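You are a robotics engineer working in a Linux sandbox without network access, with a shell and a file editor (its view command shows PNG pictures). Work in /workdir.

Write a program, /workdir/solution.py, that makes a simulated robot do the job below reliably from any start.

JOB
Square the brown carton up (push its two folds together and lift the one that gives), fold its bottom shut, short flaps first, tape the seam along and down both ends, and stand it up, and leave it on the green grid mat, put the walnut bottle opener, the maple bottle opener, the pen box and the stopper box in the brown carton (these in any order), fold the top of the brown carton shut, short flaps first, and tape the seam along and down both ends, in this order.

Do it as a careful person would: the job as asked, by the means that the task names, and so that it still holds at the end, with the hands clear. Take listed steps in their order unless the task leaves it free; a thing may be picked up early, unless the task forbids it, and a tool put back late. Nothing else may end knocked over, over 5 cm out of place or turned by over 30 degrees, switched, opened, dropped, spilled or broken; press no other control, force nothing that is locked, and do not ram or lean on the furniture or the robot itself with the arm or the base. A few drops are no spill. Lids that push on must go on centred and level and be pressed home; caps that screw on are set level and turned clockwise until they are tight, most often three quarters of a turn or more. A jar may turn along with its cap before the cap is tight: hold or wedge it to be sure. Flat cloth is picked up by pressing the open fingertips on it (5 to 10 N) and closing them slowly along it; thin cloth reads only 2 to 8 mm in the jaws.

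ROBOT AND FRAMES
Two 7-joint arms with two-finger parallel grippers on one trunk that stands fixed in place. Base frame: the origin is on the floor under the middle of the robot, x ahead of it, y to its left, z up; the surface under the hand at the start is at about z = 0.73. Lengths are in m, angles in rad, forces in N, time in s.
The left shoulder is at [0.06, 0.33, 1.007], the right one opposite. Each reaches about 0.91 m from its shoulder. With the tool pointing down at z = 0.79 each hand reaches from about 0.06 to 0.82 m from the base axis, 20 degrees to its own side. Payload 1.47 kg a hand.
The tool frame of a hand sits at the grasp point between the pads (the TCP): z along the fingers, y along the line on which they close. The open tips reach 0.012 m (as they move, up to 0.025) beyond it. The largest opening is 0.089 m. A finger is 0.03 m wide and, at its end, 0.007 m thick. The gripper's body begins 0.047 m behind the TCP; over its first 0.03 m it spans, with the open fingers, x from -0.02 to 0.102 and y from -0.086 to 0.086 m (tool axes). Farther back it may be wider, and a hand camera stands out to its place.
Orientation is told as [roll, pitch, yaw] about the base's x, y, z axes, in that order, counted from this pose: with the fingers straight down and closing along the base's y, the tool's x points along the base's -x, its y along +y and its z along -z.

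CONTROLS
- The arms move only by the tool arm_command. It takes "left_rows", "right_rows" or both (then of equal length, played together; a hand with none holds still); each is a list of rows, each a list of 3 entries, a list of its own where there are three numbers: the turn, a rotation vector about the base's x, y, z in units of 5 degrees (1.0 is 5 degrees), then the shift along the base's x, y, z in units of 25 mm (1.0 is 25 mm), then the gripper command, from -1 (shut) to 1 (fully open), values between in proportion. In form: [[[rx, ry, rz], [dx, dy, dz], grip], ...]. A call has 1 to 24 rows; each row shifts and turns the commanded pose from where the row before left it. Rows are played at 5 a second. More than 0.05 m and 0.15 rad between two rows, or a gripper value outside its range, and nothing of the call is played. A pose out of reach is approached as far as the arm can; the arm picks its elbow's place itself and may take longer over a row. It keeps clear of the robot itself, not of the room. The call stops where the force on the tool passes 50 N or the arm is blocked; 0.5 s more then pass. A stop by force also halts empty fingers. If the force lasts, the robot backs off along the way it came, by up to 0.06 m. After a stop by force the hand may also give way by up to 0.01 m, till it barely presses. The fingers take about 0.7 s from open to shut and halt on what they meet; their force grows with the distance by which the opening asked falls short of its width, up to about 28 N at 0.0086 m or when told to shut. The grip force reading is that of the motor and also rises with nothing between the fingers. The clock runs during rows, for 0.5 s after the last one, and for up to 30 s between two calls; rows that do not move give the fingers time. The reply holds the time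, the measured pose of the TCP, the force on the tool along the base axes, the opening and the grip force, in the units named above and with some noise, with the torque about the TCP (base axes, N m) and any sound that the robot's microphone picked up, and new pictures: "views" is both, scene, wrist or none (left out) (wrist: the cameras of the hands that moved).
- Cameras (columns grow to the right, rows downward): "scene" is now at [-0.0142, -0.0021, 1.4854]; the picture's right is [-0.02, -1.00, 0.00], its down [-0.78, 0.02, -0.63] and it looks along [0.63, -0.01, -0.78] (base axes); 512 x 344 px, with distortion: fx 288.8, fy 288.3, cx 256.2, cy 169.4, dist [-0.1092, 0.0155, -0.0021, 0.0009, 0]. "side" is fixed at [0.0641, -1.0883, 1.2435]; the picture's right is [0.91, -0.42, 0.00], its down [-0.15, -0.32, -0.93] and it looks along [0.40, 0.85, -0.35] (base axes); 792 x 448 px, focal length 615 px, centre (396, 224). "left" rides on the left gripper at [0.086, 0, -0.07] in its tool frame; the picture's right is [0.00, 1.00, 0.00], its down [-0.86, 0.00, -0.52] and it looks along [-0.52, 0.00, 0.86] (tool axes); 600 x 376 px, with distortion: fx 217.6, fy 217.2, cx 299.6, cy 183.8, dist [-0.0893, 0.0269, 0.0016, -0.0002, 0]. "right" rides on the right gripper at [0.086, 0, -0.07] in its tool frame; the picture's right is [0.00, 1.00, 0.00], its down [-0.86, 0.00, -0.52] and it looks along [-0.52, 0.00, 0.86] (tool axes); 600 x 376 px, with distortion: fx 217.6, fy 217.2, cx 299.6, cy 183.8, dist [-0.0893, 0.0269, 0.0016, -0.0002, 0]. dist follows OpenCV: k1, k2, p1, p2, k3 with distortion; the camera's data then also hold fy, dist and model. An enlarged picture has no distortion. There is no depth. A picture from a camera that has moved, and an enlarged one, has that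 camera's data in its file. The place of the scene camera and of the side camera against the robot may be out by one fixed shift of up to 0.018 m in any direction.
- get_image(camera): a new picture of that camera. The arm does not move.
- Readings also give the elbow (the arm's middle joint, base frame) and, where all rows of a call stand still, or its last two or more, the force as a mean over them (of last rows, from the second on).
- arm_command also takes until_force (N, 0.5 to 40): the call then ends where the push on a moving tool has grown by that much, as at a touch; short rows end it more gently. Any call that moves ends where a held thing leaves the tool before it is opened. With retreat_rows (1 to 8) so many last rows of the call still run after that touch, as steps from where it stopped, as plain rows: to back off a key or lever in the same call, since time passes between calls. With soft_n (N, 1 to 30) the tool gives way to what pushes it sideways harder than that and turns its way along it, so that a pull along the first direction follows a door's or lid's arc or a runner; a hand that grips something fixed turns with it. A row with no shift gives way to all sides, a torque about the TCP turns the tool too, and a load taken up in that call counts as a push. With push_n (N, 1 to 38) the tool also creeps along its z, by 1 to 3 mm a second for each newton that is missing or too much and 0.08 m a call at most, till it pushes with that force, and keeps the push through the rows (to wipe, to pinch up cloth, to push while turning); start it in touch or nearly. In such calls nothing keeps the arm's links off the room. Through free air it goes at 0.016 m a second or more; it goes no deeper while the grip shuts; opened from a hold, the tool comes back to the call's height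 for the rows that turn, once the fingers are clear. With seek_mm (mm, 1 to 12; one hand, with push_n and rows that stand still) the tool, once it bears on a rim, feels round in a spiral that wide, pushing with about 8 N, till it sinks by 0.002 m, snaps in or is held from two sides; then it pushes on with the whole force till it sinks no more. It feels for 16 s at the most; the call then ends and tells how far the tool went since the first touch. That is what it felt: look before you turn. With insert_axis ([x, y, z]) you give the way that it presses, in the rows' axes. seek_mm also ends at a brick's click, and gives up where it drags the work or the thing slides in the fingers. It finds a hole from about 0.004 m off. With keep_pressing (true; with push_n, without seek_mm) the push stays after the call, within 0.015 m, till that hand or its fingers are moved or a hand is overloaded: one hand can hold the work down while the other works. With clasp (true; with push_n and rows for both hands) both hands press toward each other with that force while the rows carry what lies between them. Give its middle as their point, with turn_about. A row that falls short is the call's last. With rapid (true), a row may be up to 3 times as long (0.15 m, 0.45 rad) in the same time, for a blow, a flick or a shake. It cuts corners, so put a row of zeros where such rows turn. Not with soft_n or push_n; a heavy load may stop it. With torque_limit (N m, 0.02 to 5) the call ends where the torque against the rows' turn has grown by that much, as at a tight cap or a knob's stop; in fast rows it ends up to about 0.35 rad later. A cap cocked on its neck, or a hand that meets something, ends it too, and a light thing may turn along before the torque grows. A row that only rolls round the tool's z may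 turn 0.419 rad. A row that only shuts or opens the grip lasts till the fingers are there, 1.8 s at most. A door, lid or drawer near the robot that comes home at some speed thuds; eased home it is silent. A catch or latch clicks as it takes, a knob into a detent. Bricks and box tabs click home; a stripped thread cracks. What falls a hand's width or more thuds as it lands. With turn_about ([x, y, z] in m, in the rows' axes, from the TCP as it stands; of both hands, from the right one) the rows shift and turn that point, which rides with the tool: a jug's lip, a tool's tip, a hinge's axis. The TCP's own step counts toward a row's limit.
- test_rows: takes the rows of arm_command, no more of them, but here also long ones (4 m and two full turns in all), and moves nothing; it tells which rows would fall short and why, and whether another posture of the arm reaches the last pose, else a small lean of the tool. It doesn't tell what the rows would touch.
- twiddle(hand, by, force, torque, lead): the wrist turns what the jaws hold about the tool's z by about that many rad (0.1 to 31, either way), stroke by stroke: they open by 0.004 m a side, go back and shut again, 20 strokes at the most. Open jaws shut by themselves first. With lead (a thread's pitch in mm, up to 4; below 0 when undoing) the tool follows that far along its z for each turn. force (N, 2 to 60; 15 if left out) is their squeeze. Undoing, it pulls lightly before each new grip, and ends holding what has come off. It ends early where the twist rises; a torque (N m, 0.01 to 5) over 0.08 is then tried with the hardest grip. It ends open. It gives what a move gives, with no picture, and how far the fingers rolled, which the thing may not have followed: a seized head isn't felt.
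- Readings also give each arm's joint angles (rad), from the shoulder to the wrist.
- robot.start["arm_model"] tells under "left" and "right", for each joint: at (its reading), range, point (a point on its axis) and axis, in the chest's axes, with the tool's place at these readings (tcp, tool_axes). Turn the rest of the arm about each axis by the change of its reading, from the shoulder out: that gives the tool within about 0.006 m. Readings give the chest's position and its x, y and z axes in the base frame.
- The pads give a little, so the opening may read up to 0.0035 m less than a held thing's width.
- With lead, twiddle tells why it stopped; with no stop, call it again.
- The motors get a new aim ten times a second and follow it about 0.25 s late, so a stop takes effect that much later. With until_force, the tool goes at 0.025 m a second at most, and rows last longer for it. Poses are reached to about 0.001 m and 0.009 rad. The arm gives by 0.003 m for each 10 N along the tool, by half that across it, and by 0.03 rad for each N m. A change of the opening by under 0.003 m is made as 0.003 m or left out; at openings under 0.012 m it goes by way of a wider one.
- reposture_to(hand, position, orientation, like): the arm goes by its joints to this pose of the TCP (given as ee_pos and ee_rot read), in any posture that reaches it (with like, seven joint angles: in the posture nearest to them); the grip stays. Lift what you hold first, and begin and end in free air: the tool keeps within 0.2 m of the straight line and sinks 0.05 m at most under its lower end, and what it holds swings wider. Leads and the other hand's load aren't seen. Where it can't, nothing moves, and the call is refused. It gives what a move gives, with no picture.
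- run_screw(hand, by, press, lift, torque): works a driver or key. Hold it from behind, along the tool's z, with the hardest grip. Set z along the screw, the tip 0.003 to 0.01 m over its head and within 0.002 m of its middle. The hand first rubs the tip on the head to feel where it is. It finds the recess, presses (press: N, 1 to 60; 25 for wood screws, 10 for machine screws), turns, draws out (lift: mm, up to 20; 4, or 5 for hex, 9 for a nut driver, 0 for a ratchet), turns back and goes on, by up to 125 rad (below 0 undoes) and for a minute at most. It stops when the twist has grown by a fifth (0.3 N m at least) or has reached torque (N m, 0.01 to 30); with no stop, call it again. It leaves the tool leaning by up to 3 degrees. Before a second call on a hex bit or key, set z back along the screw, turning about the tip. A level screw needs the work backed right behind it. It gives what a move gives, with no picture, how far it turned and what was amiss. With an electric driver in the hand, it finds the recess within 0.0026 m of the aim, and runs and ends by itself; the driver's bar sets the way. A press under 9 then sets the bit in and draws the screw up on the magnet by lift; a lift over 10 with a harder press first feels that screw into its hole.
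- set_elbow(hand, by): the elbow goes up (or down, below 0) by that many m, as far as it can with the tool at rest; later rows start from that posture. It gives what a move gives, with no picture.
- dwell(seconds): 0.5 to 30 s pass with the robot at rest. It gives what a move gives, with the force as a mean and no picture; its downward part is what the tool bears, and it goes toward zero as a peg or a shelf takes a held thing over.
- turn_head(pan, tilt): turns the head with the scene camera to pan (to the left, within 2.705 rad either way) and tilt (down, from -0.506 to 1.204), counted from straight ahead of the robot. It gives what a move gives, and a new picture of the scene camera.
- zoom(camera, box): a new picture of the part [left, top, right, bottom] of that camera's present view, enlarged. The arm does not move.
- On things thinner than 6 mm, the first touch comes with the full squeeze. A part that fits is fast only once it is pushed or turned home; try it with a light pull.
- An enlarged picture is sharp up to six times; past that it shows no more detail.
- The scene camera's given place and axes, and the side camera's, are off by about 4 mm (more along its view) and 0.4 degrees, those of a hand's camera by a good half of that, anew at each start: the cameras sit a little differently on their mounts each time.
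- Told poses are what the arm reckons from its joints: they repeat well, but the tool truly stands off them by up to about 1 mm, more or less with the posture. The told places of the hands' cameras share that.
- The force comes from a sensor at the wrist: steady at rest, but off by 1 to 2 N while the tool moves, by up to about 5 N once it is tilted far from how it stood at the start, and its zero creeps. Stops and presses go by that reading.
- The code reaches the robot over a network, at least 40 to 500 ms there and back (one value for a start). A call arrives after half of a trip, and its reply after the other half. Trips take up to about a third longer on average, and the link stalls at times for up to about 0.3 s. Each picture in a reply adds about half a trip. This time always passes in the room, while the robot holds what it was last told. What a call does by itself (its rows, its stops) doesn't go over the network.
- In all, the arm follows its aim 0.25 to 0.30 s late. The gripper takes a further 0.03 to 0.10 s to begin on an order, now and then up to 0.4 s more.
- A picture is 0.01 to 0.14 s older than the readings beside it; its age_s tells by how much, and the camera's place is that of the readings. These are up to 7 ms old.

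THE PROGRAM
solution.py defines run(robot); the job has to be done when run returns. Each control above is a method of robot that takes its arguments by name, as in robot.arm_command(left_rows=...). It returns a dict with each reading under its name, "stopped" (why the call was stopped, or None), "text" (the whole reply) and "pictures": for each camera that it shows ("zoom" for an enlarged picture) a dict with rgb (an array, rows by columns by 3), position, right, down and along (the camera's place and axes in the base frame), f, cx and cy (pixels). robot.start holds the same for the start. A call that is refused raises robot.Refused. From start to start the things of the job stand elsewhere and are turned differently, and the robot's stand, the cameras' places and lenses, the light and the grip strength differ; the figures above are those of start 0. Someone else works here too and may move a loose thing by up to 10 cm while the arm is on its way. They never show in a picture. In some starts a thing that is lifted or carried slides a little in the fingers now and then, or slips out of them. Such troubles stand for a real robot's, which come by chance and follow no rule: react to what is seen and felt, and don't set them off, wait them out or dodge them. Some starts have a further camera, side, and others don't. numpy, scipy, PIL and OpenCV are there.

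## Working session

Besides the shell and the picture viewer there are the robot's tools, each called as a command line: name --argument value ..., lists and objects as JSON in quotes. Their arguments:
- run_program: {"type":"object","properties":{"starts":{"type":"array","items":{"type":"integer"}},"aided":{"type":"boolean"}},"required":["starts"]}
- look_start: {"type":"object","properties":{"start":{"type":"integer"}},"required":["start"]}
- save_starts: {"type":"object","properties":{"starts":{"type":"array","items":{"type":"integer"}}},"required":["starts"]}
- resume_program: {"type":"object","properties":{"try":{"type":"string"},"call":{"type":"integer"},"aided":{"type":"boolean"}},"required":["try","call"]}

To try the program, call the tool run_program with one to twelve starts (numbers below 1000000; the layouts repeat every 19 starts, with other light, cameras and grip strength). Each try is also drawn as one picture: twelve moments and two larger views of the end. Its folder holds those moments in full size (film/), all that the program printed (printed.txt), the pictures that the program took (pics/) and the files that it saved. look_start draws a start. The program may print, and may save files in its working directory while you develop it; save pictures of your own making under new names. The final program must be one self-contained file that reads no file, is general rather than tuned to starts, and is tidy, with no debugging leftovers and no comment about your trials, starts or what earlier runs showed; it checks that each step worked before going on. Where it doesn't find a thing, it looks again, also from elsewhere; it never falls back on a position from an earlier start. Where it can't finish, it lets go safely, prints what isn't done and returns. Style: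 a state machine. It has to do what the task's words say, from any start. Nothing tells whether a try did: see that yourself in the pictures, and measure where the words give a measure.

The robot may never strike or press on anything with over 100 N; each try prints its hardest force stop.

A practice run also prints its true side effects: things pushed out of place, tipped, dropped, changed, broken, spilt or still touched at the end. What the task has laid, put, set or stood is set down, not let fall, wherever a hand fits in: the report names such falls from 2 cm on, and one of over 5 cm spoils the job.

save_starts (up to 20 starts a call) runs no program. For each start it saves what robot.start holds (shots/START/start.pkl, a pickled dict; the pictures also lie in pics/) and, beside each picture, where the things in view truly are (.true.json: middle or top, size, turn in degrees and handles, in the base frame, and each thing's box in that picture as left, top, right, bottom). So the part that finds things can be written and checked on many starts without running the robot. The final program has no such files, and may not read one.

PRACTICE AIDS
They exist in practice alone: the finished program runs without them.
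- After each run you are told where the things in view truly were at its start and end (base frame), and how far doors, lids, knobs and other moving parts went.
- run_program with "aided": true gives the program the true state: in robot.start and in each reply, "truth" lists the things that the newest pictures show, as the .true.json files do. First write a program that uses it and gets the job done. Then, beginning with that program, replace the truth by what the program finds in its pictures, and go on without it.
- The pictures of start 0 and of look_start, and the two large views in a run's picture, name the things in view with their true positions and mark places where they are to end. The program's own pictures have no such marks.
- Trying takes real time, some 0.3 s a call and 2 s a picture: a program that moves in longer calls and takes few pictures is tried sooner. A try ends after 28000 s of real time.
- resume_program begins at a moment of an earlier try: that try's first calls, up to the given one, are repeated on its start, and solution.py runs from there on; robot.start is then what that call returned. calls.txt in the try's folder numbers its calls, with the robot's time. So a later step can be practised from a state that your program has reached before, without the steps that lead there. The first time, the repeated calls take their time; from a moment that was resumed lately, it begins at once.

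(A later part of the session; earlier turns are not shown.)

```bash
cd /workdir && sed -n 1,420p src/d_job.py
```

```text
# ---------------------------------------------------------------- the job

STEPS = ('square the carton', 'fold and tape its bottom', 'stand it up on the mat',
         *(f'put the {name} in' for name in GOODS), 'fold and tape its top', 'leave the tape gun in its place')

# The state that takes over after trouble in a state; any other state is tried again.
FALLBACK = {
    'survey': 'review_mat',
    **dict.fromkeys(('make_room', 'square', 'upend', 'overfold'), 'review'),
    **dict.fromkeys(('short_flaps', 'straighten', 'long_flaps', 'shut', 'check_tape', 'turn_over', 'shift_carton',
                     'seek_good'), 'review_carton'),
    **dict.fromkeys(('first_end', 'seam', 'last_end', 'down_end'), 'leave_seam'),
    **dict.fromkeys(('take_gun', 'draw_gun', 'flip_gun', 'topple_gun', 'lift_gun', 'put_gun'), 'review_gun'),
    **dict.fromkeys(('pick', 'draw_good', 'fetch', 'stow', 'retrieve'), 'review_goods'),
}
MOST_VISITS = 16


class Job:
    """The state machine: each state is a method that returns the name of the next one."""

    def __init__(self, robot):
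        self.robot = robot
        self.arms = Arms(robot)
        self.eyes = Eyes(robot, self.arms)
        self.visits = Counter()
        self.done = set()
        self.mat = self.box = self.work = self.flaps = None
        self.upright = self.barred = self.holding_flaps = False
        # The gun: where it lies and belongs; the hand's lean on it, and its pose as planned with and as first seen.
        self.gun = self.gun_home = self.hold = self.first_seen = None
        self.lean = UPRIGHT
        # Taping: each hand's force in free air, the height at which the roller presses, and where the seam ends.
        self.free = {}
        self.ride = self.far = None
        # The goods still to pack and their places; a free spot within easy reach; how the present one is held.
        self.waiting, self.goods = list(GOODS), {}
        self.spot = self.choice = self.held = None
        # The carton's inside as it looked before the present good, and where in there that good has fallen.
        self.contents = self.fallen = None

    def stage(self, state):
        return state, self.upright, len(self.waiting)

    def step(self, state):
        self.visits[self.stage(state)] += 1
        if self.visits[self.stage(state)] > MOST_VISITS:
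            return 'give_up'
        try:
            return getattr(self, state)()
        except (Trouble, self.robot.Refused) as trouble:
            print(f'{state}: {trouble}')
            return FALLBACK.get(state, state)

    # -- after trouble

    def back_off(self, *hands):
        """Lowers what the hands hold till it stands, opens them a little, draws them back and parks them."""
        arms = self.arms
        for hand in hands:
            arms.sync(hand)
            if arms.loads.pop(hand, None):
                arms.shift(hand, (TABLE - arms.point[hand][2]) * EZ, step=0.005, touch=4)
        arms.move(**{hand: [Aim(width=min(arms.width(hand) + 0.02, WIDEST), rows=4)] for hand in hands})
        back = {hand: arms.point[hand] - 0.04 * arms.axes[hand][:, 2] for hand in hands if arms.point[hand][2] < 1.04}
        if back:
            with suppress(Trouble, self.robot.Refused):
                arms.move(step=0.02, **{hand: [Aim(point), Aim(vec(*point[:2], max(1.04, point[2])))] for hand, point in back.items()})
        arms.park(*hands)

    def draw_in(self, hand, name, body, way):
        """Presses the fingertips on a body that lies too far off to be gripped, and drags it some way nearer."""
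        arms = self.arms
        tips = vec(*body.mean(axis=0)[:2], body[:, 2].max() + 0.006)
        back = arms.homeward(hand, tips)
        axes = leaning(-back, back, 55)
        touch = Aim(tips - axes @ vec(-FINGER_HALF, 0, tip_reach(0)), axes, 0.015)
        if arms.spare_reach(hand, touch) < 0:
            raise Trouble(f'the {name} is out of reach')
        arms.swing_to(hand, arms.over(hand, touch), axes, POSTURE['park'][hand])
        arms.go(hand, Aim(touch.point + 0.03 * EZ, width=touch.width), touch, step=0.02, rest=3)
        arms.press(hand, -EZ, 6, arms.force(hand), 1500, 0.018)
        arms.shift(hand, way * back, step=0.005)
        arms.go(hand, Aim(arms.point[hand] + 0.03 * EZ), Aim(arms.over(hand, touch)))

    def review_mat(self):
        for hand in HANDS[::-1]:
            self.arms.swing_to(hand, LOOKOUT[hand], HAND_DOWN, POSTURE['lookout'][hand])
        return 'survey'

    def review(self):
        """Sees how far the carton has been opened and stood up."""
        self.back_off(*HANDS)
        self.box = self.eyes.any_carton(self.mat)
        if self.box.point[2] > TABLE:
            return 'overfold'
        return 'upend' if self.box.shear > 35 else 'make_room'

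    def review_carton(self):
        """Sees where the carton stands and how far its flaps are folded."""
        self.back_off(*HANDS)
        self.holding_flaps = False
        self.box, self.flaps = self.eyes.standing_carton(self.box, OPEN, SHORTS_IN, HALF_SHUT, SHUT, free='left')
        if abs(self.box.shear - 90) > 8 and max(self.flaps) < 25 and not self.upright:
            return 'overfold'
        if apart(self.box, self.work) > 0.03:
            return 'shift_carton'
        if self.upright and self.waiting:
            return 'seek_good'
        if min(self.flaps) > 75:
            return 'check_tape'
        if min(self.flaps) > 22:
            return 'shut'
        return 'straighten' if self.barred else 'short_flaps'

    def review_gun(self):
        if 'right' in self.arms.loads and self.gun.rest == 'plate':
            return 'put_gun'
        self.back_off('right')
        self.gun = self.eyes.gun(self.gun_home, (0.25, 0.3), free='right')
        return 'take_gun'

    def review_goods(self):
        if 'left' not in self.arms.loads:
            return 'review_carton'
        self.arms.go('left', Aim(vec(*self.arms.point['left'][:2], self.hub()[2])), step=0.02)
        return 'fetch'

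    def give_up(self):
        """Sets down what the hands hold and takes them away."""
        last = [move for hand, move in zip(HANDS, (self.fetch, self.put_gun)) if hand in self.arms.loads]
        for move in (*last, lambda: self.back_off(*HANDS)):
            with suppress(Trouble, self.robot.Refused):
                move()
        print('Not done:', '; '.join(step for step in STEPS if step not in self.done))
        return 'stop'

    # -- looking round

    def see_carton(self, *expected):
        """Finds the standing carton anew; it has to be square, at the work place, and its upper flaps about as expected."""
        box, flaps = self.eyes.standing_carton(self.box, *expected)
        self.box = Place(*box.point, box.yaw)
        if abs(box.shear - 90) > 8 or np.abs(flaps - np.array(expected)).min(axis=0).max() > 25:
            raise Trouble('the carton is not folded as it should be')
        if apart(box, self.work) > 0.035:
            raise Trouble('the carton is not at the work place')
        return self.box

    def find_good(self, name):
        return self.eyes.good(name, Place(*self.mat.at(0.04, 0.38, 0), 0), (0.28, 0.33), free='left')

    def survey(self):
        """Sees the mat with each hand's camera from both sides, which trues the cameras."""
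        arms, eyes = self.arms, self.eyes
        lane = {'left': 0.05, 'right': -0.3}
        arms.move(**{hand: [Aim(vec(0.45, lane[hand], 1.03), HAND_DOWN, WIDEST)] for hand in HANDS})
        views = [eyes.glance(hand) for hand in HANDS]
        for hand in HANDS:
            arms.swing_to(hand, vec(0.62, lane[hand], 1.03), tool(-EZ, EX), POSTURE['park'][hand])
            views.append(eyes.glance(hand))
        arms.park(*HANDS)
        eyes.face_table()
        self.mat = eyes.calibrate(views)
        return 'find_things'

    def find_things(self):
        self.goods = {name: self.find_good(name) for name in GOODS}
        self.gun = self.gun_home = self.eyes.gun(Place(*self.mat.at(0, -0.35, 0), 0), (0.2, 0.16), free='right')
        self.box = Place(*self.mat.at(0, 0.075, 0), 0, FLAT_SHEAR)
        return 'make_room'

    def obstacles(self):
        shapes = [good_shape(name, place) for name, place in self.goods.items()] + [gun_shape(self.gun_home)]
        return np.vstack([footprint(shape) for shape in shapes])

    def goods_edge(self):
        """The y of the goods' rightmost corner."""
        return min(good_shape(name, place)[0][:, 1].min() for name, place in self.goods.items())

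    def work_place(self, slack, z):
        """Where both hands reach the carton best, at most some way before the middle of the mat, and clear of the goods."""
        x, y, _ = self.mat.point
        return Place(np.clip(0.55, x - slack, x + 0.04),
                     np.clip(-0.15, y - 0.04, min(y + 0.09, self.goods_edge() - 0.145)), z, WORK_YAW)

    # -- squaring

    def make_room(self):
        """Slides the flat carton till there is room for the fingers at both of its folds."""
        arms, mat, obstacles = self.arms, self.mat.point, self.obstacles()
        flat = self.box = self.eyes.lying_carton(self.box, free='left')
        centre = flat.at(0, -0.075, 0)

        def moved(x, y, yaw):
            return Place(*(centre + vec(x, y, 0)), flat.yaw + yaw)

        def room(place):
            away = FLAT[1] / 2 + 0.023
            gaps = [clearance(Place(*place.at(0, side * away, 0), place.yaw), (0.1, 0.03), obstacles) for side in (1, -1)]
            return min(*gaps, arms.spare_reach('left', Aim(place.at(0, away, 0.17), HAND_DOWN)))

        def depth(place):
            return prism(place, rectangle(*FLAT), 0, 0)[:, 0].max()

        def merit(slide):
            place = moved(*slide)
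            swept = min(clearance(moved(*(share * slide)), FLAT, obstacles) for share in (0.25, 0.5, 0.75, 1))
            if swept < least or depth(place) > deepest or place.point[0] < mat[0] - 0.09:
                return -1
            return min(room(place), 0.016) - 0.04 * np.linalg.norm(slide[:2]) - 0.0001 * abs(slide[2]) - 0.00005 * abs(place.yaw)

        now = moved(0, 0, 0)
        if room(now) > 0.005:
            return 'square'
        least, deepest = min(0.005, clearance(now, FLAT, obstacles)), max(depth(now), mat[0] + 0.14)
        goal = moved(*max(vec(*product(np.arange(-0.1, 0.045, 0.01), np.arange(-0.08, 0.085, 0.01), range(-16, 17, 4))), key=merit))
        if room(goal) < room(now) + 0.003:
            if room(now) > 0:
                return 'square'
            raise Trouble('there is no room at the folds of the flat carton')
        top = (2 * BOARD + tip_reach(0.08)) * EZ
        arms.go('right', Aim(centre + 0.2 * EZ, tool(-EZ, flat.ex), 0.08), Aim(centre + top + 0.03 * EZ))
        arms.go('right', Aim(centre + top + 0.004 * EZ), step=0.015, rest=3)
        arms.press('right', -EZ, 8, arms.force('right'), 2500, 0.015)
        arms.go('right', Aim(arms.point['right'] + goal.point - centre, tool(-EZ, goal.ex)), step=0.005, swing=0.03)
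        arms.shift('right', 0.15 * EZ)
        arms.park('right')
        return 'make_room'

    def square(self):
        """Pushes the folds together with the sides of the fingers till the carton gives, and opens it past square."""
        arms, mat, flat = self.arms, self.mat.point, self.box
        corner = flat.at(0, -0.11, 0)
        fold = {'left': flat.at(0, 0.11, 0), 'right': corner + 0.15 * (sin(flat.shear) * EZ - cos(flat.shear) * flat.ey)}
        out = {hand: SIDE[hand] * flat.ey for hand in HANDS}
        beside = {hand: vec(*fold[hand][:2], max(TABLE, fold[hand][2] - 0.012)) + 0.021 * out[hand] for hand in HANDS}
        for hand in HANDS:
            arms.swing_to(hand, beside[hand] + 0.17 * EZ, tool(-EZ, out[hand]), POSTURE['fold'][hand])
        if apart(flat, self.eyes.lying_carton(flat, above='left')) > 0.012:
            raise Trouble('the flat carton has been moved')
        arms.move(**{hand: [Aim(beside[hand] + 0.08 * EZ, width=0.05)] for hand in HANDS})
        arms.approach(**{hand: [Aim(beside[hand] + 0.025 * EZ)] for hand in HANDS})
        arms.shift('left', -0.003 * out['left'])
        if not arms.shift('right', -0.026 * out['right'], step=0.001, touch=4):
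            raise Trouble('the folds were not where they were seen')
        arms.shift('right', -0.005 * out['right'], rest=2)

        contact = vec(-0.015, 0, 0.018)
        axes = dict(arms.axes)
        offset = {hand: arms.point[hand] + axes[hand] @ contact - fold[hand] for hand in HANDS}
        left_end = min(self.goods_edge() - 0.065, max(0.0, mat[1] + 0.11))
        stage = vec(np.clip(0.57 + 0.4 * left_end, mat[0] - 0.08, mat[0] + 0.09), left_end - 0.22, TABLE)

        def hold(opened, raised, lean, carried):
            """Both hands at the folds, with the carton opened and its front wall raised about their corner."""
            yaw = turn(EZ, -flat.yaw * carried)
            along, pivot = yaw @ flat.ey, corner + (stage - corner) * carried
            left = pivot + yaw @ offset['left'] + 0.22 * (cos(raised) * along + sin(raised) * EZ)
            right = pivot + yaw @ offset['right'] + 0.15 * (sin(opened - raised) * EZ - cos(opened - raised) * along)
            left_axes, right_axes = turn(np.cross(EZ, along), lean) @ yaw @ axes['left'], yaw @ axes['right']
            return Aim(left - left_axes @ contact, left_axes), Aim(right - right_axes @ contact, right_axes)

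        def through(*keys):
            for begin, end in zip(vec(*keys), vec(*keys)[1:]):
                count = int(np.abs((end - begin) * [1, 1, 1, 40]).max() / 2.5) + 1
                left, right = zip(*(hold(*key) for key in np.linspace(begin, end, count + 1)[1:]))
                arms.move(left=left, right=right)

        def gives(*keys):
            """The carton may snap open with a jolt that stops the move, so the push that remains is what tells."""
            with suppress(Trouble):
                through(*keys)
            return np.linalg.norm(arms.force('left')) < 16

        # The carton gives most readily while its folds are level; if it holds out, they are rocked.
        shut, level = (flat.shear, 0, 0, 0), (52, 21, 0, 0)
        if not gives(shut, level) and not gives(level, (58, 18, 0, 0), (58, 30, 0, 0), level):
            through(level, shut)
            arms.move(step=0.003, **{hand: [Aim(beside[hand] + 0.025 * EZ)] for hand in HANDS})
            raise Trouble('the carton did not give')
        try:
            through(level, (65, 36, 8, 0.5), (90, 45, 10, 1), (115, 52, 10, 1), (105, 42, 14, 1), (98, 25, 22, 1), (95, 8, 24, 1))
        finally:
            arms.shift('right', -0.06 * EY, step=0.004)
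            arms.shift('left', 0.025 * EY, step=0.003)
        arms.move(left=[Aim(arms.point['left'] + vec(0, 0.03, 0.12)), Aim(arms.point['left'] + vec(-0.05, 0.12, 0.25))],
                  right=[Aim(arms.point['right'] + vec(0, -0.03, 0.08)), Aim(arms.point['right'] + vec(0, -0.1, 0.15))])
        arms.park('right')
        self.box = Place(stage[0], stage[1] + 0.11, TABLE, 0, 60)
        return 'upend'

    def upend(self):
        """Takes the lying carton by its upper bottom flap and stands it on its top flaps."""
        arms = self.arms
        box = self.eyes.lying_carton(self.box)
        if box.shear < 35:
            raise Trouble('the carton has not stayed open')
        hinge = box.at(-HALF_HIGH, 0.04 - HALF_WIDE * cos(box.shear), 0.15 * sin(box.shear) + 0.005)

        def pitched(degrees):
            return box.axes @ turn(EY, degrees) @ turn(EZ, -45) @ tool(EX, -EY)

        flap = hinge + box.axes @ vec(-0.064, 0, 0.003)
        raised = hinge + box.axes @ turn(EY, 25) @ vec(-0.064, 0, 0)
        ahead = pitched(25)[:, 2]
        arms.swing_to('left', vec(0.52, flap[1] + 0.03, 1.02), pitched(25), POSTURE['upend'])
        arms.go('left', Aim(flap - 0.07 * ahead + 0.07 * EZ, width=0.08), Aim(flap - 0.06 * ahead), Aim(flap), step=0.02)
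        arms.go('left', *(Aim(flap + (raised - flap) * k, width=0.08 * (1 - k), rows=2) for k in (0.25, 0.5, 0.75, 1)),
                rest=4)
        x = 0.06 + max(self.mat.point[0] - 0.085, min(box.point[0], 0.55)) - box.point[0]
        y = 0.07 - HALF_WIDE * cos(box.shear)
        arms.go('left', Aim(raised + 0.02 * box.ex + 0.07 * EZ, pitched(45)), Aim(box.at(x - 0.02, y, 0.27), pitched(80)),
                Aim(box.at(x + 0.005, y, 0.27), pitched(100)), step=0.01, swing=0.05)
        arms.go('left', Aim(box.at(x + 0.005, y, 0.249)), Aim(box.at(x, y, 0.239), pitched(90)), step=0.005, swing=0.05)
        arms.go('left', Aim(width=0.04, rows=4), Aim(box.at(x, y + 0.05, 0.30)), Aim(box.at(x - 0.05, y + 0.25, 0.33)), step=0.025)
        centre = box.at(x - HALF_WIDE * sin(box.shear), y - 0.04, ON_FLAPS - TABLE)
        self.box = Place(*centre, box.yaw, box.shear)
        return 'overfold'

    def overfold(self):
        """Bends the upright creases past square, so that they stay so, and sets the carton at the work place."""
        arms = self.arms
        box, _ = self.eyes.standing_carton(self.box, OPEN)

        def hold(place, lift):
            axes = turn(EZ, place.shear - 90) @ leaning(place.ex, -place.ex, 15)
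            return {hand: Aim(place.at(0, SIDE[hand] * HALF_LONG, 0.101 + lift), axes) for hand in HANDS}

        for hand, aim in hold(box, 0.085).items():
            arms.swing_to(hand, aim.point, aim.axes, POSTURE['pinch'][hand])
        arms.move(step=0.02, **{hand: [Aim(width=0.05, rows=2), aim, Aim(width=0, rows=5)] for hand, aim in hold(box, 0).items()})
        work = self.work_place(0.06, box.point[2])
        near = box.point - 0.02 * EX
        keys = [hold(box, 0.01)] + [hold(Place(*near, box.yaw, shear), 0.01) for shear in (140, 90)]
        keys += [hold(Place(*(near + (work.point - near) * k), box.yaw + (work.yaw - box.yaw) * k), 0.01)
                 for k in np.linspace(0.2, 1, 5)]
        arms.move(step=0.015, swing=0.06, **{hand: [key[hand] for key in keys] for hand in HANDS})
        arms.move(step=0.005, **{hand: [aim, Aim(width=0.04, rows=4)] for hand, aim in hold(work, 0).items()})
        arms.move(step=0.02, **{hand: [aim] for hand, aim in hold(work, 0.06).items()})
        self.box = self.work = work
        return 'short_flaps'

    # -- flaps

    def short_flaps(self):
        """Folds both short flaps against each other; the right hand's open fingers end holding both down."""
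        arms = self.arms
        box = self.see_carton(OPEN, SHORTS_IN)
        self.done.add('square the carton')

        def on_flap(side, x, angle, radius, gap):
            """A point over the outer face of a short flap."""
            gap += BOARD / 2
            return box.at(x, side * (HALF_LONG - radius * sin(angle) + gap * cos(angle)),
                          HALF_HIGH - 0.004 + radius * cos(angle) + gap * sin(angle))

        def left(angle, radius=0.0, gap=0.0):
            lean = np.interp(angle, [40, 90], [20, 38])
            axes = leaning(box.ey, box.ey, lean)
            tip = on_flap(1, 0.018, angle, radius + np.interp(angle, [0, 55], [0.06, 0.041]), gap + FINGER_HALF * abs(cos(angle + lean)))
            return Aim(tip - tip_reach(0) * axes[:, 2], axes, 0)

        def right(angle, radius=0.0, gap=0.0):
            tip = on_flap(-1, 0.018, angle, radius + np.interp(angle, [0, 55, 90], [0.065, 0.056, 0.067]), gap)
            return Aim(tip + WIDEST / 2 * box.ey + tip_reach(WIDEST) * EZ, tool(-EZ, box.ex), WIDEST)

        arms.wind('left', Aim(box.at(0.018, HALF_LONG + 0.06, 0.19), left(0).axes, 0))
        arms.wind('right', right(0, 0.082, 0.015))
        arms.move(left=[left(0, 0.042, 0.02)], right=[right(0, 0.047, 0.015)])
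        arms.move(left=[left(0, 0, 0.015)], right=[right(0, 0, 0.015)], step=0.02)
        both = np.linspace(0, 55, 12)
        if arms.move(left=[left(a) for a in both], right=[right(a) for a in both], touch=12):
            self.barred = True
            raise Trouble('the short flaps are barred')
        arms.go('left', *(left(a) for a in np.linspace(60, 96, 8)))
        arms.go('right', *(right(a) for a in np.linspace(60, 93, 8)), rest=2)
        arms.go('left', Aim(arms.point['left'] + 0.02 * EZ + 0.01 * box.ey), Aim(box.at(0.0, HALF_LONG + 0.06, 0.15)), step=0.02)
        return 'long_flaps'

    def pinch_flap(self, side, angle, *keys):
        """Takes a long flap by the middle of its edge, and leads it through some places of the carton and angles of its own."""
        def pinch(box, angle, lift=0.0, width=None):
            roll = turn(box.ey, -side * angle)
            return Aim(box.at(side * HALF_WIDE, 0, HALF_HIGH) + roll @ ((FLAP + lift) * EZ), roll @ tool(-EZ, -box.ey), width)

        above = pinch(self.box, angle, 0.07)
        self.arms.swing_to('right', above.point, above.axes, POSTURE['fold']['right'])
        self.arms.go('right', Aim(width=0.05, rows=4), pinch(self.box, angle), Aim(width=0, rows=5), *(pinch(*key) for key in keys),
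                     Aim(width=0.05, rows=4), pinch(*keys[-1], 0.07), step=0.012, swing=0.05)

    def straighten(self):
        """Bends each long flap back a little, since one that leans in bars the way of the short ones."""
        self.barred = False
        for side in (1, -1):
            self.pinch_flap(side, 0, (self.box, -16), (self.box, -3))
        return 'review_carton'

    def shift_carton(self):
        """Brings a carton that has been moved back to the work place: by its near flap, or clasped if it is shut."""
        if self.flaps[0] > 60:
            self.carry(self.box, [(self.work, 0)])
        else:
            self.pinch_flap(-1, self.flaps[0], (self.work, self.flaps[0]))
        self.box = self.work
        return 'review_carton'

    def crease(self, hand, angle, back=0.0, lift=0.0, width=None):
        """A hand at the end of a long flap: the left hand takes the near one, the right hand the far one."""
        side, box = SIDE[hand], self.box
        roll = turn(box.ey, side * angle)
        axes = roll @ leaning(side * box.ey, side * box.ey, 57)
        point = box.at(-side * HALF_WIDE, side * 0.106, HALF_HIGH) + roll @ (0.064 * EZ)
        return Aim(point - back * axes[:, 2] + lift * EZ, axes, width)

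    def long_flaps(self):
        """Creases each long flap with a pinch, so that it stays leaning in over the short ones."""
        arms, box = self.arms, self.box
```

```bash
cd /workdir && sed -n 421,900p src/d_job.py
```

```text
        for hand in HANDS:
            if hand == 'right':
                arms.go(hand, Aim(arms.point[hand] + 0.11 * EZ), self.crease(hand, 18, 0.0, 0.06, 0.07), step=0.03)
            arms.go(hand, self.crease(hand, 18, 0.015, 0.05, 0.07), self.crease(hand, 18), Aim(width=0, rows=5), step=0.02)
            arms.go(hand, *(self.crease(hand, angle) for angle in np.linspace(22, 68, 11)))
        arms.move(**{hand: [self.crease(hand, angle) for angle in np.linspace(63, 42, 5)] for hand in HANDS})
        arms.move(step=0.02, **{hand: [Aim(width=0.03, rows=3), self.crease(hand, 42, 0.08)] for hand in HANDS})
        arms.move(**{hand: [Aim(box.at(0, SIDE[hand] * 0.24, 0.2), leaning(box.ex, SIDE[hand] * box.ey, 20))] for hand in HANDS})
        return 'shut'

    def shut(self):
        """Presses both long flaps flat with the left hand's fingers astride the seam, and holds them so."""
        arms = self.arms
        box = self.see_carton(HALF_SHUT, SHUT)
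        axes = leaning(-box.ey, box.ey, 40)

        def astride(angle, lift=0.0):
            width = min(WIDEST, 2 * (HALF_WIDE - 0.057 * sin(angle) + BOARD / 2 * cos(angle)))
            tips = box.at(0, 0.075, HALF_HIGH + 0.057 * cos(angle) + BOARD / 2 * sin(angle) + lift)
            return Aim(tips - axes @ vec(-0.015, 0, tip_reach(width)), axes, width)

        arms.go('left', Aim(box.at(0, 0.2, 0.2), axes, WIDEST), astride(36, 0.04), rest=2)
        self.free['left'] = arms.force('left')
        arms.go('left', astride(36), *(astride(angle) for angle in np.linspace(40, 90, 13)), astride(90, -0.007), step=0.015, rest=2)
        self.press_flaps()
        self.holding_flaps = True
        return 'take_gun'

    def press_flaps(self):
        self.arms.press('left', -EZ, 17, self.free['left'], 1800, 0.04)

    # -- tape

    def gun_grasp(self, gun, lift=0.0, tip=0.0, width=None):
        """The right hand at the gun, which may be lifted, or tipped onto its right rim."""
        grip = gun_grip(gun, *self.lean)
        rim, tipped = gun.at(0, -0.055, -GUN_HEIGHT), turn(gun.ex, tip)
        point = rim + tipped @ (grip.point - rim) - lift * grip.axes[:, 2]
        return self.arms.reachable('right', Aim(point, tipped @ grip.axes, width))

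    def least_lean(self, gun):
        """The pitch and roll of the most upright grip on the gun that the arm reaches, clear of the carton; or None."""
        def cost(lean):
            return np.hypot(lean[0], 2 * lean[1]) + 8000 * max(0, 0.008 - self.room_at_carton(gun_grip(gun, *lean)))

        leans = product(range(-20, 31, 10), range(-30, 31, 10))
        return min((lean for lean in leans if self.arms.spare_reach('right', gun_grip(gun, *lean)) > 0.02), key=cost, default=None)

    def gun_ready(self):
        """The pose beside the carton in which the wrist is already bent back, and its joint angles."""
        joints = vec(*POSTURE['tape'])
        joints[0] += self.box.point[1] + 0.2
        return Aim(*self.arms.chain['right'].forward(joints)[:2]), joints

    def roller(self, along, over, tilt):
        """The right hand's pose that puts the roller at a place in the seam's plane, with the handle leaning ahead."""
        box = self.box
        gun = turn(-box.ex, tilt) @ np.column_stack([-EZ, -box.ey, -box.ex])
        return Aim(box.at(0, along, TOP + over) + gun @ (self.hold.point - GUN_ROLLER), gun @ self.hold.axes)

    def roller_place(self):
        """Where the roller is, in the numbers that roller() takes."""
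        point, axes = self.arms.pose('right')
        gun = self.box.axes.T @ axes @ self.hold.axes.T
        _, along, height = self.box.local(point) - gun @ (self.hold.point - GUN_ROLLER)
        return along, height - TOP, np.arctan2(-gun[1, 0], -gun[2, 0]) / DEG

    def see_hold(self):
        """Takes account of how the gun has shifted in the fingers, unless that is too much to tape with."""
        _, _, deeper, pitch, _ = self.eyes.gun_in_hand() - self.first_seen
        if abs(pitch) > 6.5 or abs(deeper) > 0.008:
            raise Trouble('the tape gun has turned in the fingers')
        trust = pitch ** 2 / (pitch ** 2 + 2 ** 2)
        self.hold = Aim(GUN_GRASP + trust * deeper * EZ, turn(EY, trust * pitch) @ GUN_HOLD)

    def find_gun_below(self, gun):
        grip = gun_grip(gun, *self.lean)
        view = Aim(grip.point + grip.axes @ vec(-0.04, 0, -0.147), grip.axes, WIDEST)
        self.arms.go('right', self.arms.reachable('right', view), step=0.03)
        if abs(RESTS[gun.rest].rolled) == 90:
            # From straight above, the ways in which the gun may stand on edge look alike.
            return self.eyes.gun(gun, (0.025, 0.025), [gun.rest], above='right')
        return self.eyes.gun(gun, above='right')

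    def take_gun(self):
        arms = self.arms
        self.lean = self.least_lean(self.gun)
        if self.lean is None:
            return 'draw_gun'
        above = self.gun_grasp(self.gun, 0.16)
        arms.go('right', Aim(vec(min(above.point[0] - 0.05, 0.6), min(above.point[1], self.box.point[1] - 0.28), 1.05)))
        arms.swing_to('right', above.point, above.axes, POSTURE['gun'])
        gun = self.find_gun_below(self.gun)
        self.lean = self.least_lean(gun)
        if gun_moved(gun, self.gun) and not gun_moved(self.gun, self.gun_home) and self.lean == UPRIGHT:
            self.gun_home = gun
        self.gun = gun
        if self.lean is None:
            return 'draw_gun'
        thick = RESTS[gun.rest].thick
        arms.go('right', self.gun_grasp(gun, 0.12, width=thick + 0.028), self.gun_grasp(gun, 0.06), step=0.02)
        arms.approach(right=[self.gun_grasp(gun)])
        self.done.discard(STEPS[-1])
        arms.grasp('right', GUN, 0.8 * thick, 1.35 * thick)
        if gun.rest != 'plate':
            return 'flip_gun' if gun.rest == 'hub' else 'topple_gun'
        if not self.holding_flaps or self.lean != UPRIGHT or gun_moved(gun, self.gun_home):
            arms.go('right', self.gun_grasp(gun, 0.02), step=0.005)
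            arms.go('right', self.gun_grasp(gun, 0.16), step=0.02)
            return 'put_gun'
        self.first_seen = self.eyes.gun_in_hand()
        return 'lift_gun'

    def draw_gun(self):
        self.arms.park('right')
        self.draw_in('right', GUN, gun_shape(self.gun)[0], 0.13)
        return 'review_gun'

    def flip_gun(self):
        """Turns the gun end over end. It is held by its tail, where its weight makes it swing in the fingers."""
        arms, gun = self.arms, self.gun
        tail = vec(0.4, self.gun_home.point[1], TABLE + GUN_HEIGHT + 0.004)

        def arc(end, ahead, degrees):
            """Where the tail is when it is raised about the nose."""
            return end + 0.28 * ((1 - cos(degrees)) * ahead + sin(degrees) * EZ)

        start = arms.point['right']
        arms.go('right', *(Aim(arc(start, gun.ex, degrees)) for degrees in (15, 30, 45, 60)), Aim(start + 0.33 * EZ), step=0.015)
        arms.swing_to('right', tail + vec(0.06, 0, 0.33), tool(-EZ, EX), POSTURE['park']['right'])
        arms.go('right', Aim(axes=leaning(EX, EX, 50), rows=12), Aim(rows=3), Aim(axes=leaning(EX, -EX, 30), rows=16))
        arms.go('right', *(Aim(arc(tail, EX, degrees)) for degrees in (60, 45, 30, 15, 3)), step=0.012)
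        arms.go('right', Aim(tail - 0.005 * EZ), step=0.003, touch=5)
        arms.release('right', 0.05)
        return 'review_gun'

    def topple_gun(self):
        """Slides the gun, which stands on edge, to where there is room round it, and tips it over onto its plate."""
        arms, gun = self.arms, self.gun
        fall = sin(RESTS[gun.rest].rolled) * gun.ey
        arm, axes = arms.point['right'] - gun.at(0, 0, -GUN_HEIGHT) - 0.024 * fall, arms.axes['right']
        # A handle that points up is brought down on the way; the gun then turns in the fingers.
        arm[2] = min(arm[2], 0.11)

        def tipped(foot, degrees):
            roll = turn(np.cross(EZ, fall), degrees)
            return Aim(foot + roll @ arm, roll @ axes)

        foot = vec(self.mat.point[0] - 0.03, self.gun_home.point[1] - 0.04, TABLE + 0.002) - 0.055 * fall
        foot += arms.reachable('right', tipped(foot, 44)).point - tipped(foot, 44).point
        arms.go('right', *(tipped(foot, degrees) for degrees in range(0, 45, 11)), step=0.01, swing=0.06)
        return 'review_gun'

    def lift_gun(self):
        """The gun's weight twists it in the fingers most while it is level, so it is tipped on the table and carried so."""
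        arms, gun = self.arms, self.gun
        ready, joints = self.gun_ready()
        arms.go('right', *(self.gun_grasp(gun, 0, share * TIPPED) for share in (0.25, 0.5, 0.75, 1)),
                self.gun_grasp(gun, 0.02, TIPPED), step=0.005, swing=0.06)
        keys = np.linspace((*self.gun_grasp(gun, 0.1, TIPPED).point, gun.yaw - 180, gun.yaw - 90),
                           (*(ready.point + vec(0, 0.06, 0.02)), -115, -170), 5)
        arms.go('right', *(Aim(key[:3], leaning(*(turn(EZ, yaw) @ EX for yaw in key[3:]), TIPPED)) for key in keys),
                step=0.015, swing=0.08)
        arms.swing_to('right', ready.point, ready.axes, joints)
        self.see_hold()
        return 'first_end'

    def first_end(self):
        """Sticks the tape to the right end wall and rolls it up that wall and onto the seam."""
        arms, box = self.arms, self.box
        wall = -END - ROLLER_RADIUS
        arms.go('right', self.roller(wall - 0.08, 0, -40), self.roller(wall - 0.03, -0.03, -40), step=0.03)
        self.see_hold()
        self.press_flaps()
        arms.go('right', self.roller(wall - 0.008, -TAIL, -40), step=0.01, rest=3)
        free = arms.force('right')
        along = wall - 0.008 + arms.press('right', box.ey, 5.2, free, 900, 0.03)
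        edge = along - 0.006
        arms.heard('rip')
        for over, tilt in ((-0.032, -37), (-0.02, -33), (-0.008, -28)):
            arms.go('right', self.roller(along, over, tilt), step=0.004, rest=2)
            along += arms.press('right', box.ey, 5.2, free, 900, 0.008)
        arms.go('right', self.roller(along - 0.001, -0.002, -25), self.roller(edge + 0.0025, 0.009, -20),
                self.roller(edge + 0.005, 0.018, -10), self.roller(edge + 0.03, 0.018, 10), step=0.005, swing=0.1, rest=3)
        if not arms.heard('rip'):
            raise Trouble('the tape did not stick to the end wall')
        self.free['right'] = arms.force('right')
        ride = 0.018 - arms.press('right', -EZ, 5.5, self.free['right'], 3000, 0.016)
        longer = (self.roller_place()[1] - ROLLER_RADIUS) / cos(10)
        self.hold = Aim(self.hold.point - longer * EX, self.hold.axes)
        self.ride, self.far = ride - longer * cos(10), edge + longer * sin(40) - 2 * wall
        arms.go('right', self.roller(-0.04, self.ride, 10), step=0.005)
        return 'seam'

    def seam(self):
        """The left hand makes way, and the roller goes along the seam, kept pressing."""
        arms, box = self.arms, self.box
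        self.holding_flaps = False
        arms.shift('left', 0.025 * EZ, step=0.005)
        arms.go('left', Aim(box.at(0, 0.25, 0.17)), Aim(box.at(0, 0.35, 0.3), width=0.045))
        arms.swing_to('left', ASIDE, leaning(-box.ey, box.ey, 10), POSTURE['aside'])
        for leg in np.split(np.linspace((-0.04, 10), (self.far - 0.022, 65), 16)[1:], 3):
            arms.go('right', *(self.roller(along, self.ride - 0.002 * sin(tilt) ** 2, tilt) for along, tilt in leg), step=0.009, rest=2)
            self.ride -= arms.press('right', -EZ, 5.2, self.free['right'], 1500, 0.01)
        return 'last_end'

    def last_end(self):
        """The left hand holds the carton down by its middle, since the roller is about to push it sideways."""
        arms, box = self.arms, self.box
        back = unit(box.ey - box.ex)
        axes = leaning(-back, back, 17)
        tips = box.at(0, 0, TOP) - axes @ vec(-FINGER_HALF, 0, tip_reach(0.045))
        arms.go('left', Aim(box.at(0, 0.2, 0.31), axes), Aim(box.at(0, 0.07, 0.21)), Aim(tips + 0.05 * EZ), Aim(tips + 0.004 * EZ), rest=3)
        arms.press('left', -EZ, 13, arms.force('left'), 1500, 0.028)
        return 'down_end'

    def down_end(self):
        """Rolls the tape over the edge and down the left end wall, and tips the gun till its blade cuts."""
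        arms, box, far = self.arms, self.box, self.far
        arms.go('right', self.roller(far - 0.012, self.ride - 0.002, 66), self.roller(far - 0.004, 0.004, 67),
                self.roller(far - 0.001, -0.003, 68), self.roller(far - 0.001, -0.01, 70), step=0.003, rest=3)
        wall = far - 0.001 - arms.press('right', -box.ey, 5.2, self.free['right'], 900, 0.016)
        sag = -0.01 - self.roller_place()[1]
        arms.go('right', self.roller(wall, sag - TAIL, 70), step=0.005, rest=2)
        arms.heard('snap')
        for tilt in (50, 41, 37, 32, 27):
            arms.go('right', self.roller(wall + max(0.0015, 0.0273 * sin(66 - tilt) - 0.012), sag - TAIL, tilt), swing=0.06, rest=2)
            if arms.heard('snap'):
                return 'leave_seam'
        raise Trouble('no cut was heard')

    def leave_seam(self):
        """Takes the gun off the carton, then the left hand unless it holds the flaps, and the gun back the way it came."""
        arms, box = self.arms, self.box
        along, over, tilt = self.roller_place()
        if over < 0.025:
            along += np.sign(along) * np.interp(abs(along), [HALF_LONG - 0.01, END], [0, 0.025])
            tilt = 60 if along > 0.1 else tilt
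            arms.go('right', self.roller(along, over + 0.004, tilt), step=0.01)
        if not self.holding_flaps and arms.point['left'][2] < box.point[2] + 0.2:
            arms.shift('left', 0.03 * EZ, step=0.01)
            arms.go('left', Aim(box.at(0, 0.07, 0.21)), Aim(box.at(0, 0.2, 0.31)), Aim(ASIDE))
        way_back = [key for key in ((0.05, 0.07, 40), (-0.1, 0.07, 0), (-0.24, 0.04, -30)) if key[0] < along]
        arms.go('right', self.roller(along, max(over, 0.03), tilt), *(self.roller(*key) for key in way_back), self.gun_ready()[0])
        return 'put_gun' if 'right' in arms.loads else 'review_gun'

    def put_gun(self):
        arms, home = self.arms, self.gun_home
        tip = TIPPED if self.lean == UPRIGHT else 0
        above = self.gun_grasp(home, 0.18, tip)
        arms.swing_to('right', above.point, above.axes, POSTURE['tipped'])
        arms.go('right', self.gun_grasp(home, 0.03, tip), step=0.02)
        arms.go('right', *(self.gun_grasp(home, 0.006, share * tip) for share in (1, 0.75, 0.5, 0.25, 0)), step=0.008, swing=0.08, rest=2)
        arms.go('right', self.gun_grasp(home, -0.002), step=0.003, touch=7)
        arms.release('right', 0.05)
        arms.go('right', self.gun_grasp(home, 0.07), step=0.02)
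        self.gun = self.find_gun_below(home)
        if self.holding_flaps or gun_moved(self.gun, home):
            return 'take_gun'
        self.done.add(STEPS[-1])
        arms.go('right', self.gun_grasp(home, 0.25))
        return 'check_tape'

    def check_tape(self):
        """Looks at the seam and at both end walls; where tape is missing, another strip is laid."""
        arms = self.arms
        box = self.see_carton(SHUT)
        shares = []
        for hand in HANDS:
            out = SIDE[hand] * box.ey
            arms.swing_to(hand, box.at(0, SIDE[hand] * 0.19, 0.15), leaning(out, out - 0.5 * box.ex, 28), POSTURE['fold'][hand])
            arms.go(hand, Aim(width=WIDEST))
            shares += self.eyes.tape_shares(box, hand)
        arms.move(**{hand: [Aim(box.at(0, SIDE[hand] * 0.27, 0.19))] for hand in HANDS})
        if min(shares) < 0.8:
            print('the tape does not cover the seam and both ends')
            arms.park(*HANDS)
            return 'shut'
        self.done.add('fold and tape its ' + ('top' if self.upright else 'bottom'))
        return 'finish' if self.upright else 'turn_over'

    # -- standing the carton up

    def clasp(self, place, roll, gap):
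        """Both hands' fingertips at the end walls of the carton, which is rolled about its length."""
        aims, rolled = {}, turn(place.ey, roll)
        for hand, level in zip(HANDS, (110, 40)):
            pitch = np.interp(roll, [0, level, 180], [22, 0, -54])
            out = SIDE[hand] * place.ey
            axes = rolled @ tool(-cos(pitch) * out - sin(pitch) * EZ, EZ)
            away = END + FINGER_HALF * abs(sin(pitch)) + gap
            over = -0.01 + np.sign(pitch) * FINGER_HALF * (1 - cos(pitch))
            aims[hand] = Aim(place.point + away * out + over * rolled[:, 2] - tip_reach(0.06) * axes[:, 2], axes, 0.06)
        return aims

    def carry(self, box, keys):
        """Clasps the carton, carries it through some places and rolls, sets it down at the last and lets go."""
        arms = self.arms

        def both(*poses):
            aims = [self.clasp(*pose) for pose in poses]
            return {hand: [aim[hand] for aim in aims] for hand in HANDS}

        for hand, aim in self.clasp(box, 0, 0.06).items():
            arms.swing_to(hand, aim.point + 0.1 * EZ, aim.axes, POSTURE['clasp'][hand])
        arms.move(step=0.025, rest=2, **both((box, 0, 0.05), (box, 0, 0.008)))
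        free = {hand: arms.force(hand) for hand in HANDS}
        for gap in np.arange(-0.002, -0.016, -0.002):
            arms.move(step=0.004, rest=2, **both((box, 0, gap)))
            if min(SIDE[hand] * box.ey @ (arms.force(hand) - free[hand]) for hand in HANDS) > 7:
                break
        else:
            raise Trouble('the carton was not between the hands')
        goal, roll = keys[-1]
        keys = [(Place(*box.at(0, 0, 0.025), box.yaw), 0), *keys[:-1], (Place(*goal.at(0, 0, 0.03), goal.yaw), roll)]
        arms.move(step=0.015, swing=0.1, **both(*((*key, gap) for key in keys)))
        arms.move(step=0.005, **both((Place(*goal.at(0, 0, 0.001), goal.yaw), roll, gap)))
        arms.move(step=0.003, **both((goal, roll, 0.01)))
        arms.move(**{hand: [Aim(aim.point + 0.02 * EZ), Aim(aim.point + 0.22 * EZ)] for hand, aim in self.clasp(goal, roll, 0.04).items()})
        self.box = self.work = goal

    def turn_over(self):
        work = self.work_place(0.042, TABLE + HALF_HIGH + 0.002)
        air = Place(work.point[0] - 0.03, work.point[1], 0.92, work.yaw)
        self.carry(self.see_carton(SHUT), [(air, roll) for roll in range(10, 181, 10)] + [(work, 180)])
        self.upright = True
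        self.arms.park(*HANDS)
        self.see_carton(OPEN)
        self.done.add('stand it up on the mat')
        return 'seek_good'

    # -- filling

    def grip_on(self, name, place, way, pitch, roll):
        """The left hand's pose round a good, with its camera toward one of the good's ends."""
        good = GOODS[name]
        _, wide, high = good.size
        ahead = way * place.ex
        axes = turn(ahead, roll) @ leaning(ahead, -ahead, pitch)
        lowest = max(0.003, high - 0.02 - 0.03 * sin(pitch) - wide * abs(sin(roll)))
        level = lowest + FINGER_HALF * sin(pitch) + (wide / 2 + 0.007) * abs(sin(roll))
        tips = vec(*place.point[:2], TABLE + level) + good.offset * ahead
        return Aim(tips - tip_reach(wide) * axes[:, 2], axes, wide + 0.022)

    def room_at_carton(self, aim):
        """The gap between the standing carton and a hand in a pose."""
        half = aim.width / 2 + 0.0415
        corners = vec(*([x, y, -0.06] for x in (-0.02, 0.02) for y in (-half, half)),
                      [0.102, 0.025, -0.07], [0.102, -0.025, -0.07], [-0.0625, 0, -0.115], [0, 0.052, -0.12], [0, -0.052, -0.12])
        seen = np.abs(self.box.local(aim.point + corners @ aim.axes.T)[:, :2]) - (HALF_WIDE, HALF_LONG)
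        return seen.max(axis=1).min() - 0.005

    def best_grip(self, name, place, pitches, rolls):
        """The way, pitch and roll of the plainest grip that the arm reaches, or None."""
        back = self.arms.homeward('left', place.point)

        def merit(choice):
            aim = self.grip_on(name, place, *choice)
            if self.arms.spare_reach('left', aim) < 0.005 or choice[0] * place.ex @ back > cos(35):
                return -np.inf
            return (1000 * min(self.room_at_carton(aim), 0.012) + 100 * min(self.arms.spare_reach('left', aim), 0.04)
                    - 0.5 * abs(choice[2]) - 0.1 * choice[1] - choice[0] * place.ex @ back)

        choice = max(product((1, -1), pitches, rolls), key=merit)
        return None if merit(choice) == -np.inf else choice

    def pick(self):
        arms, name = self.arms, self.waiting[0]
        place = self.goods[name]
        choice = self.best_grip(name, place, [GOODS[name].pitch], (0, 7, -7))
        direct = choice is not None and (place is self.spot or self.room_at_carton(self.grip_on(name, place, *choice)) > 0)
        if not direct:
            choice = self.best_grip(name, place, (15, 25, 35, 45), (0, 7, -7, 14, -14))
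        if choice is None:
            return 'draw_good'
        grip = self.grip_on(name, place, *choice)
        arms.swing_to('left', arms.over('left', grip), grip.axes, POSTURE['fill'])
        arms.go('left', Aim(grip.point - 0.12 * grip.axes[:, 2], width=grip.width))
        seen = self.eyes.good(name, place, above='left')
        self.goods[name] = Place(*seen.point, place.yaw + (seen.yaw - place.yaw + 90) % 180 - 90)
        if apart(seen, place) > 0.02:
            arms.go('left', Aim(arms.over('left', grip)))
            return 'pick'
        place = self.goods[name]
        grip = self.grip_on(name, place, *choice)
        arms.go('left', Aim(grip.point - 0.06 * grip.axes[:, 2], grip.axes), step=0.02)
        arms.approach(left=[grip])
        arms.grasp('left', name, 0.017, 0.052)
        self.held = grip.axes.T @ (vec(*place.point[:2], TABLE) - grip.point)
        self.spot = self.spot or place
        self.choice = choice
        arms.go('left', Aim(grip.point + 0.03 * EZ - 0.01 * grip.axes[:, 2]), Aim(arms.over('left', grip)), step=0.025)
        return 'stow' if direct and not self.on_edge() else 'fetch'

    def draw_good(self):
        name = self.waiting[0]
        self.draw_in('left', name, good_shape(name, self.goods[name])[0], 0.06)
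        return 'seek_good'

    def on_edge(self):
        """Whether the fingers hold a flat good by its faces."""
        return self.arms.width('left') < 0.031

    def hub(self):
        """A point in free air beside the carton."""
        return vec(self.box.point[0] - 0.03, self.box.point[1] + 0.33, 1.02)

    def set_down(self, point, slack):
        """Lowers the good to a point, and lets go where it touches unless that is too far above."""
        arms = self.arms
        for touch in (2.5, 4):
            arms.go('left', Aim(rows=2))
            arms.go('left', Aim(point - 0.008 * EZ), step=0.003, touch=touch)
            if arms.point['left'][2] - point[2] < 0.008:
                break
        if arms.point['left'][2] - point[2] > slack:
            raise Trouble(f'the {self.waiting[0]} met something on its way down')
        arms.release('left', arms.width('left') + 0.009)

    def fetch(self):
        """Lays a good where the first one lay, within easy reach. One that is on edge is tilted, so that it lies down."""
        arms, name = self.arms, self.waiting[0]
        way, pitch, _ = self.choice
        place = Place(*self.spot.point, self.spot.yaw + (0 if way * self.spot.ex @ vec(0.9, -0.4, 0) > 0 else 180))
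        level, *tilted = (self.grip_on(name, place, way, pitch, roll) for roll in (0, 45, -45))
        grip = max(tilted, key=self.room_at_carton) if self.on_edge() else level
        arms.swing_to('left', arms.over('left', level), level.axes, POSTURE['fill'])
        arms.go('left', Aim(grip.point + 0.08 * EZ), Aim(grip.point + 0.04 * EZ, grip.axes), step=0.025)
        self.set_down(grip.point, 0.05)
        arms.go('left', Aim(grip.point - 0.06 * grip.axes[:, 2]), Aim(arms.over('left', level), level.axes), step=0.025)
        self.goods[name] = self.spot = place
        return 'pick' if apart(self.box, self.work) < 0.03 else 'review_carton'

    def in_carton(self, pitch, roll=0.0, yaw=0.0):
        """The left hand's axes in the carton, where it fits with its camera toward the right end."""
        return turn(EZ, yaw) @ turn(self.box.ey, roll) @ leaning(-self.box.ey, self.box.ey, pitch)

    def to_hub(self):
        self.arms.swing_to('left', self.hub(), self.in_carton(30), POSTURE['fill'])
        return self.see_carton(OPEN)

    def look_in(self):
        self.arms.go('left', Aim(self.box.at(0, 0.03, 0.205), self.in_carton(30), WIDEST, rows=4))
        return self.eyes.contents(self.box)

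    @contextmanager
    def reaching_in(self, goal, pitch):
        """Takes the left hand down between the flaps to a pose, and out again whatever happens there."""
        arms, box = self.arms, self.box
        along = min(0.02, box.local(goal.point)[1])
        way_in = [Aim(box.at(0, along, 0.205), self.in_carton(30), goal.width),
                  Aim(box.at(0, along, 0.105), self.in_carton(max(17, pitch))), Aim(goal.point, goal.axes)]
        arms.go('left', Aim(box.at(0, 0.02, 0.245), way_in[0].axes), way_in[0], rest=2)
        try:
            if arms.go('left', *way_in[1:], step=0.008, swing=0.04, touch=5):
                raise Trouble('the left hand met something on its way into the carton')
            yield
        finally:
            way_out = [aim for aim in way_in[:0:-1] if aim.point[2] > arms.point['left'][2]]
            arms.go('left', *way_out, Aim(way_in[0].point, way_in[0].axes), step=0.015, swing=0.06)

    def seek_good(self):
        """Looks for the present good: in the carton, where it may have fallen, and then on the table."""
        name = self.waiting[0]
        self.to_hub()
        contents = self.look_in()
        self.fallen = None if self.contents is None else newcomer(self.contents, contents)
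        if self.fallen and self.visits[self.stage('retrieve')] < 3:
            return 'retrieve'
        if self.fallen:
            print(f'the {self.waiting.pop(0)} stays in the carton as it fell')
            return self.go_on(contents)
        self.go_on(contents)
        self.arms.park('left')
        self.goods[name] = self.find_good(name)
        return 'pick'

    def go_on(self, contents):
        self.contents = contents
        self.arms.go('left', Aim(self.hub()))
```

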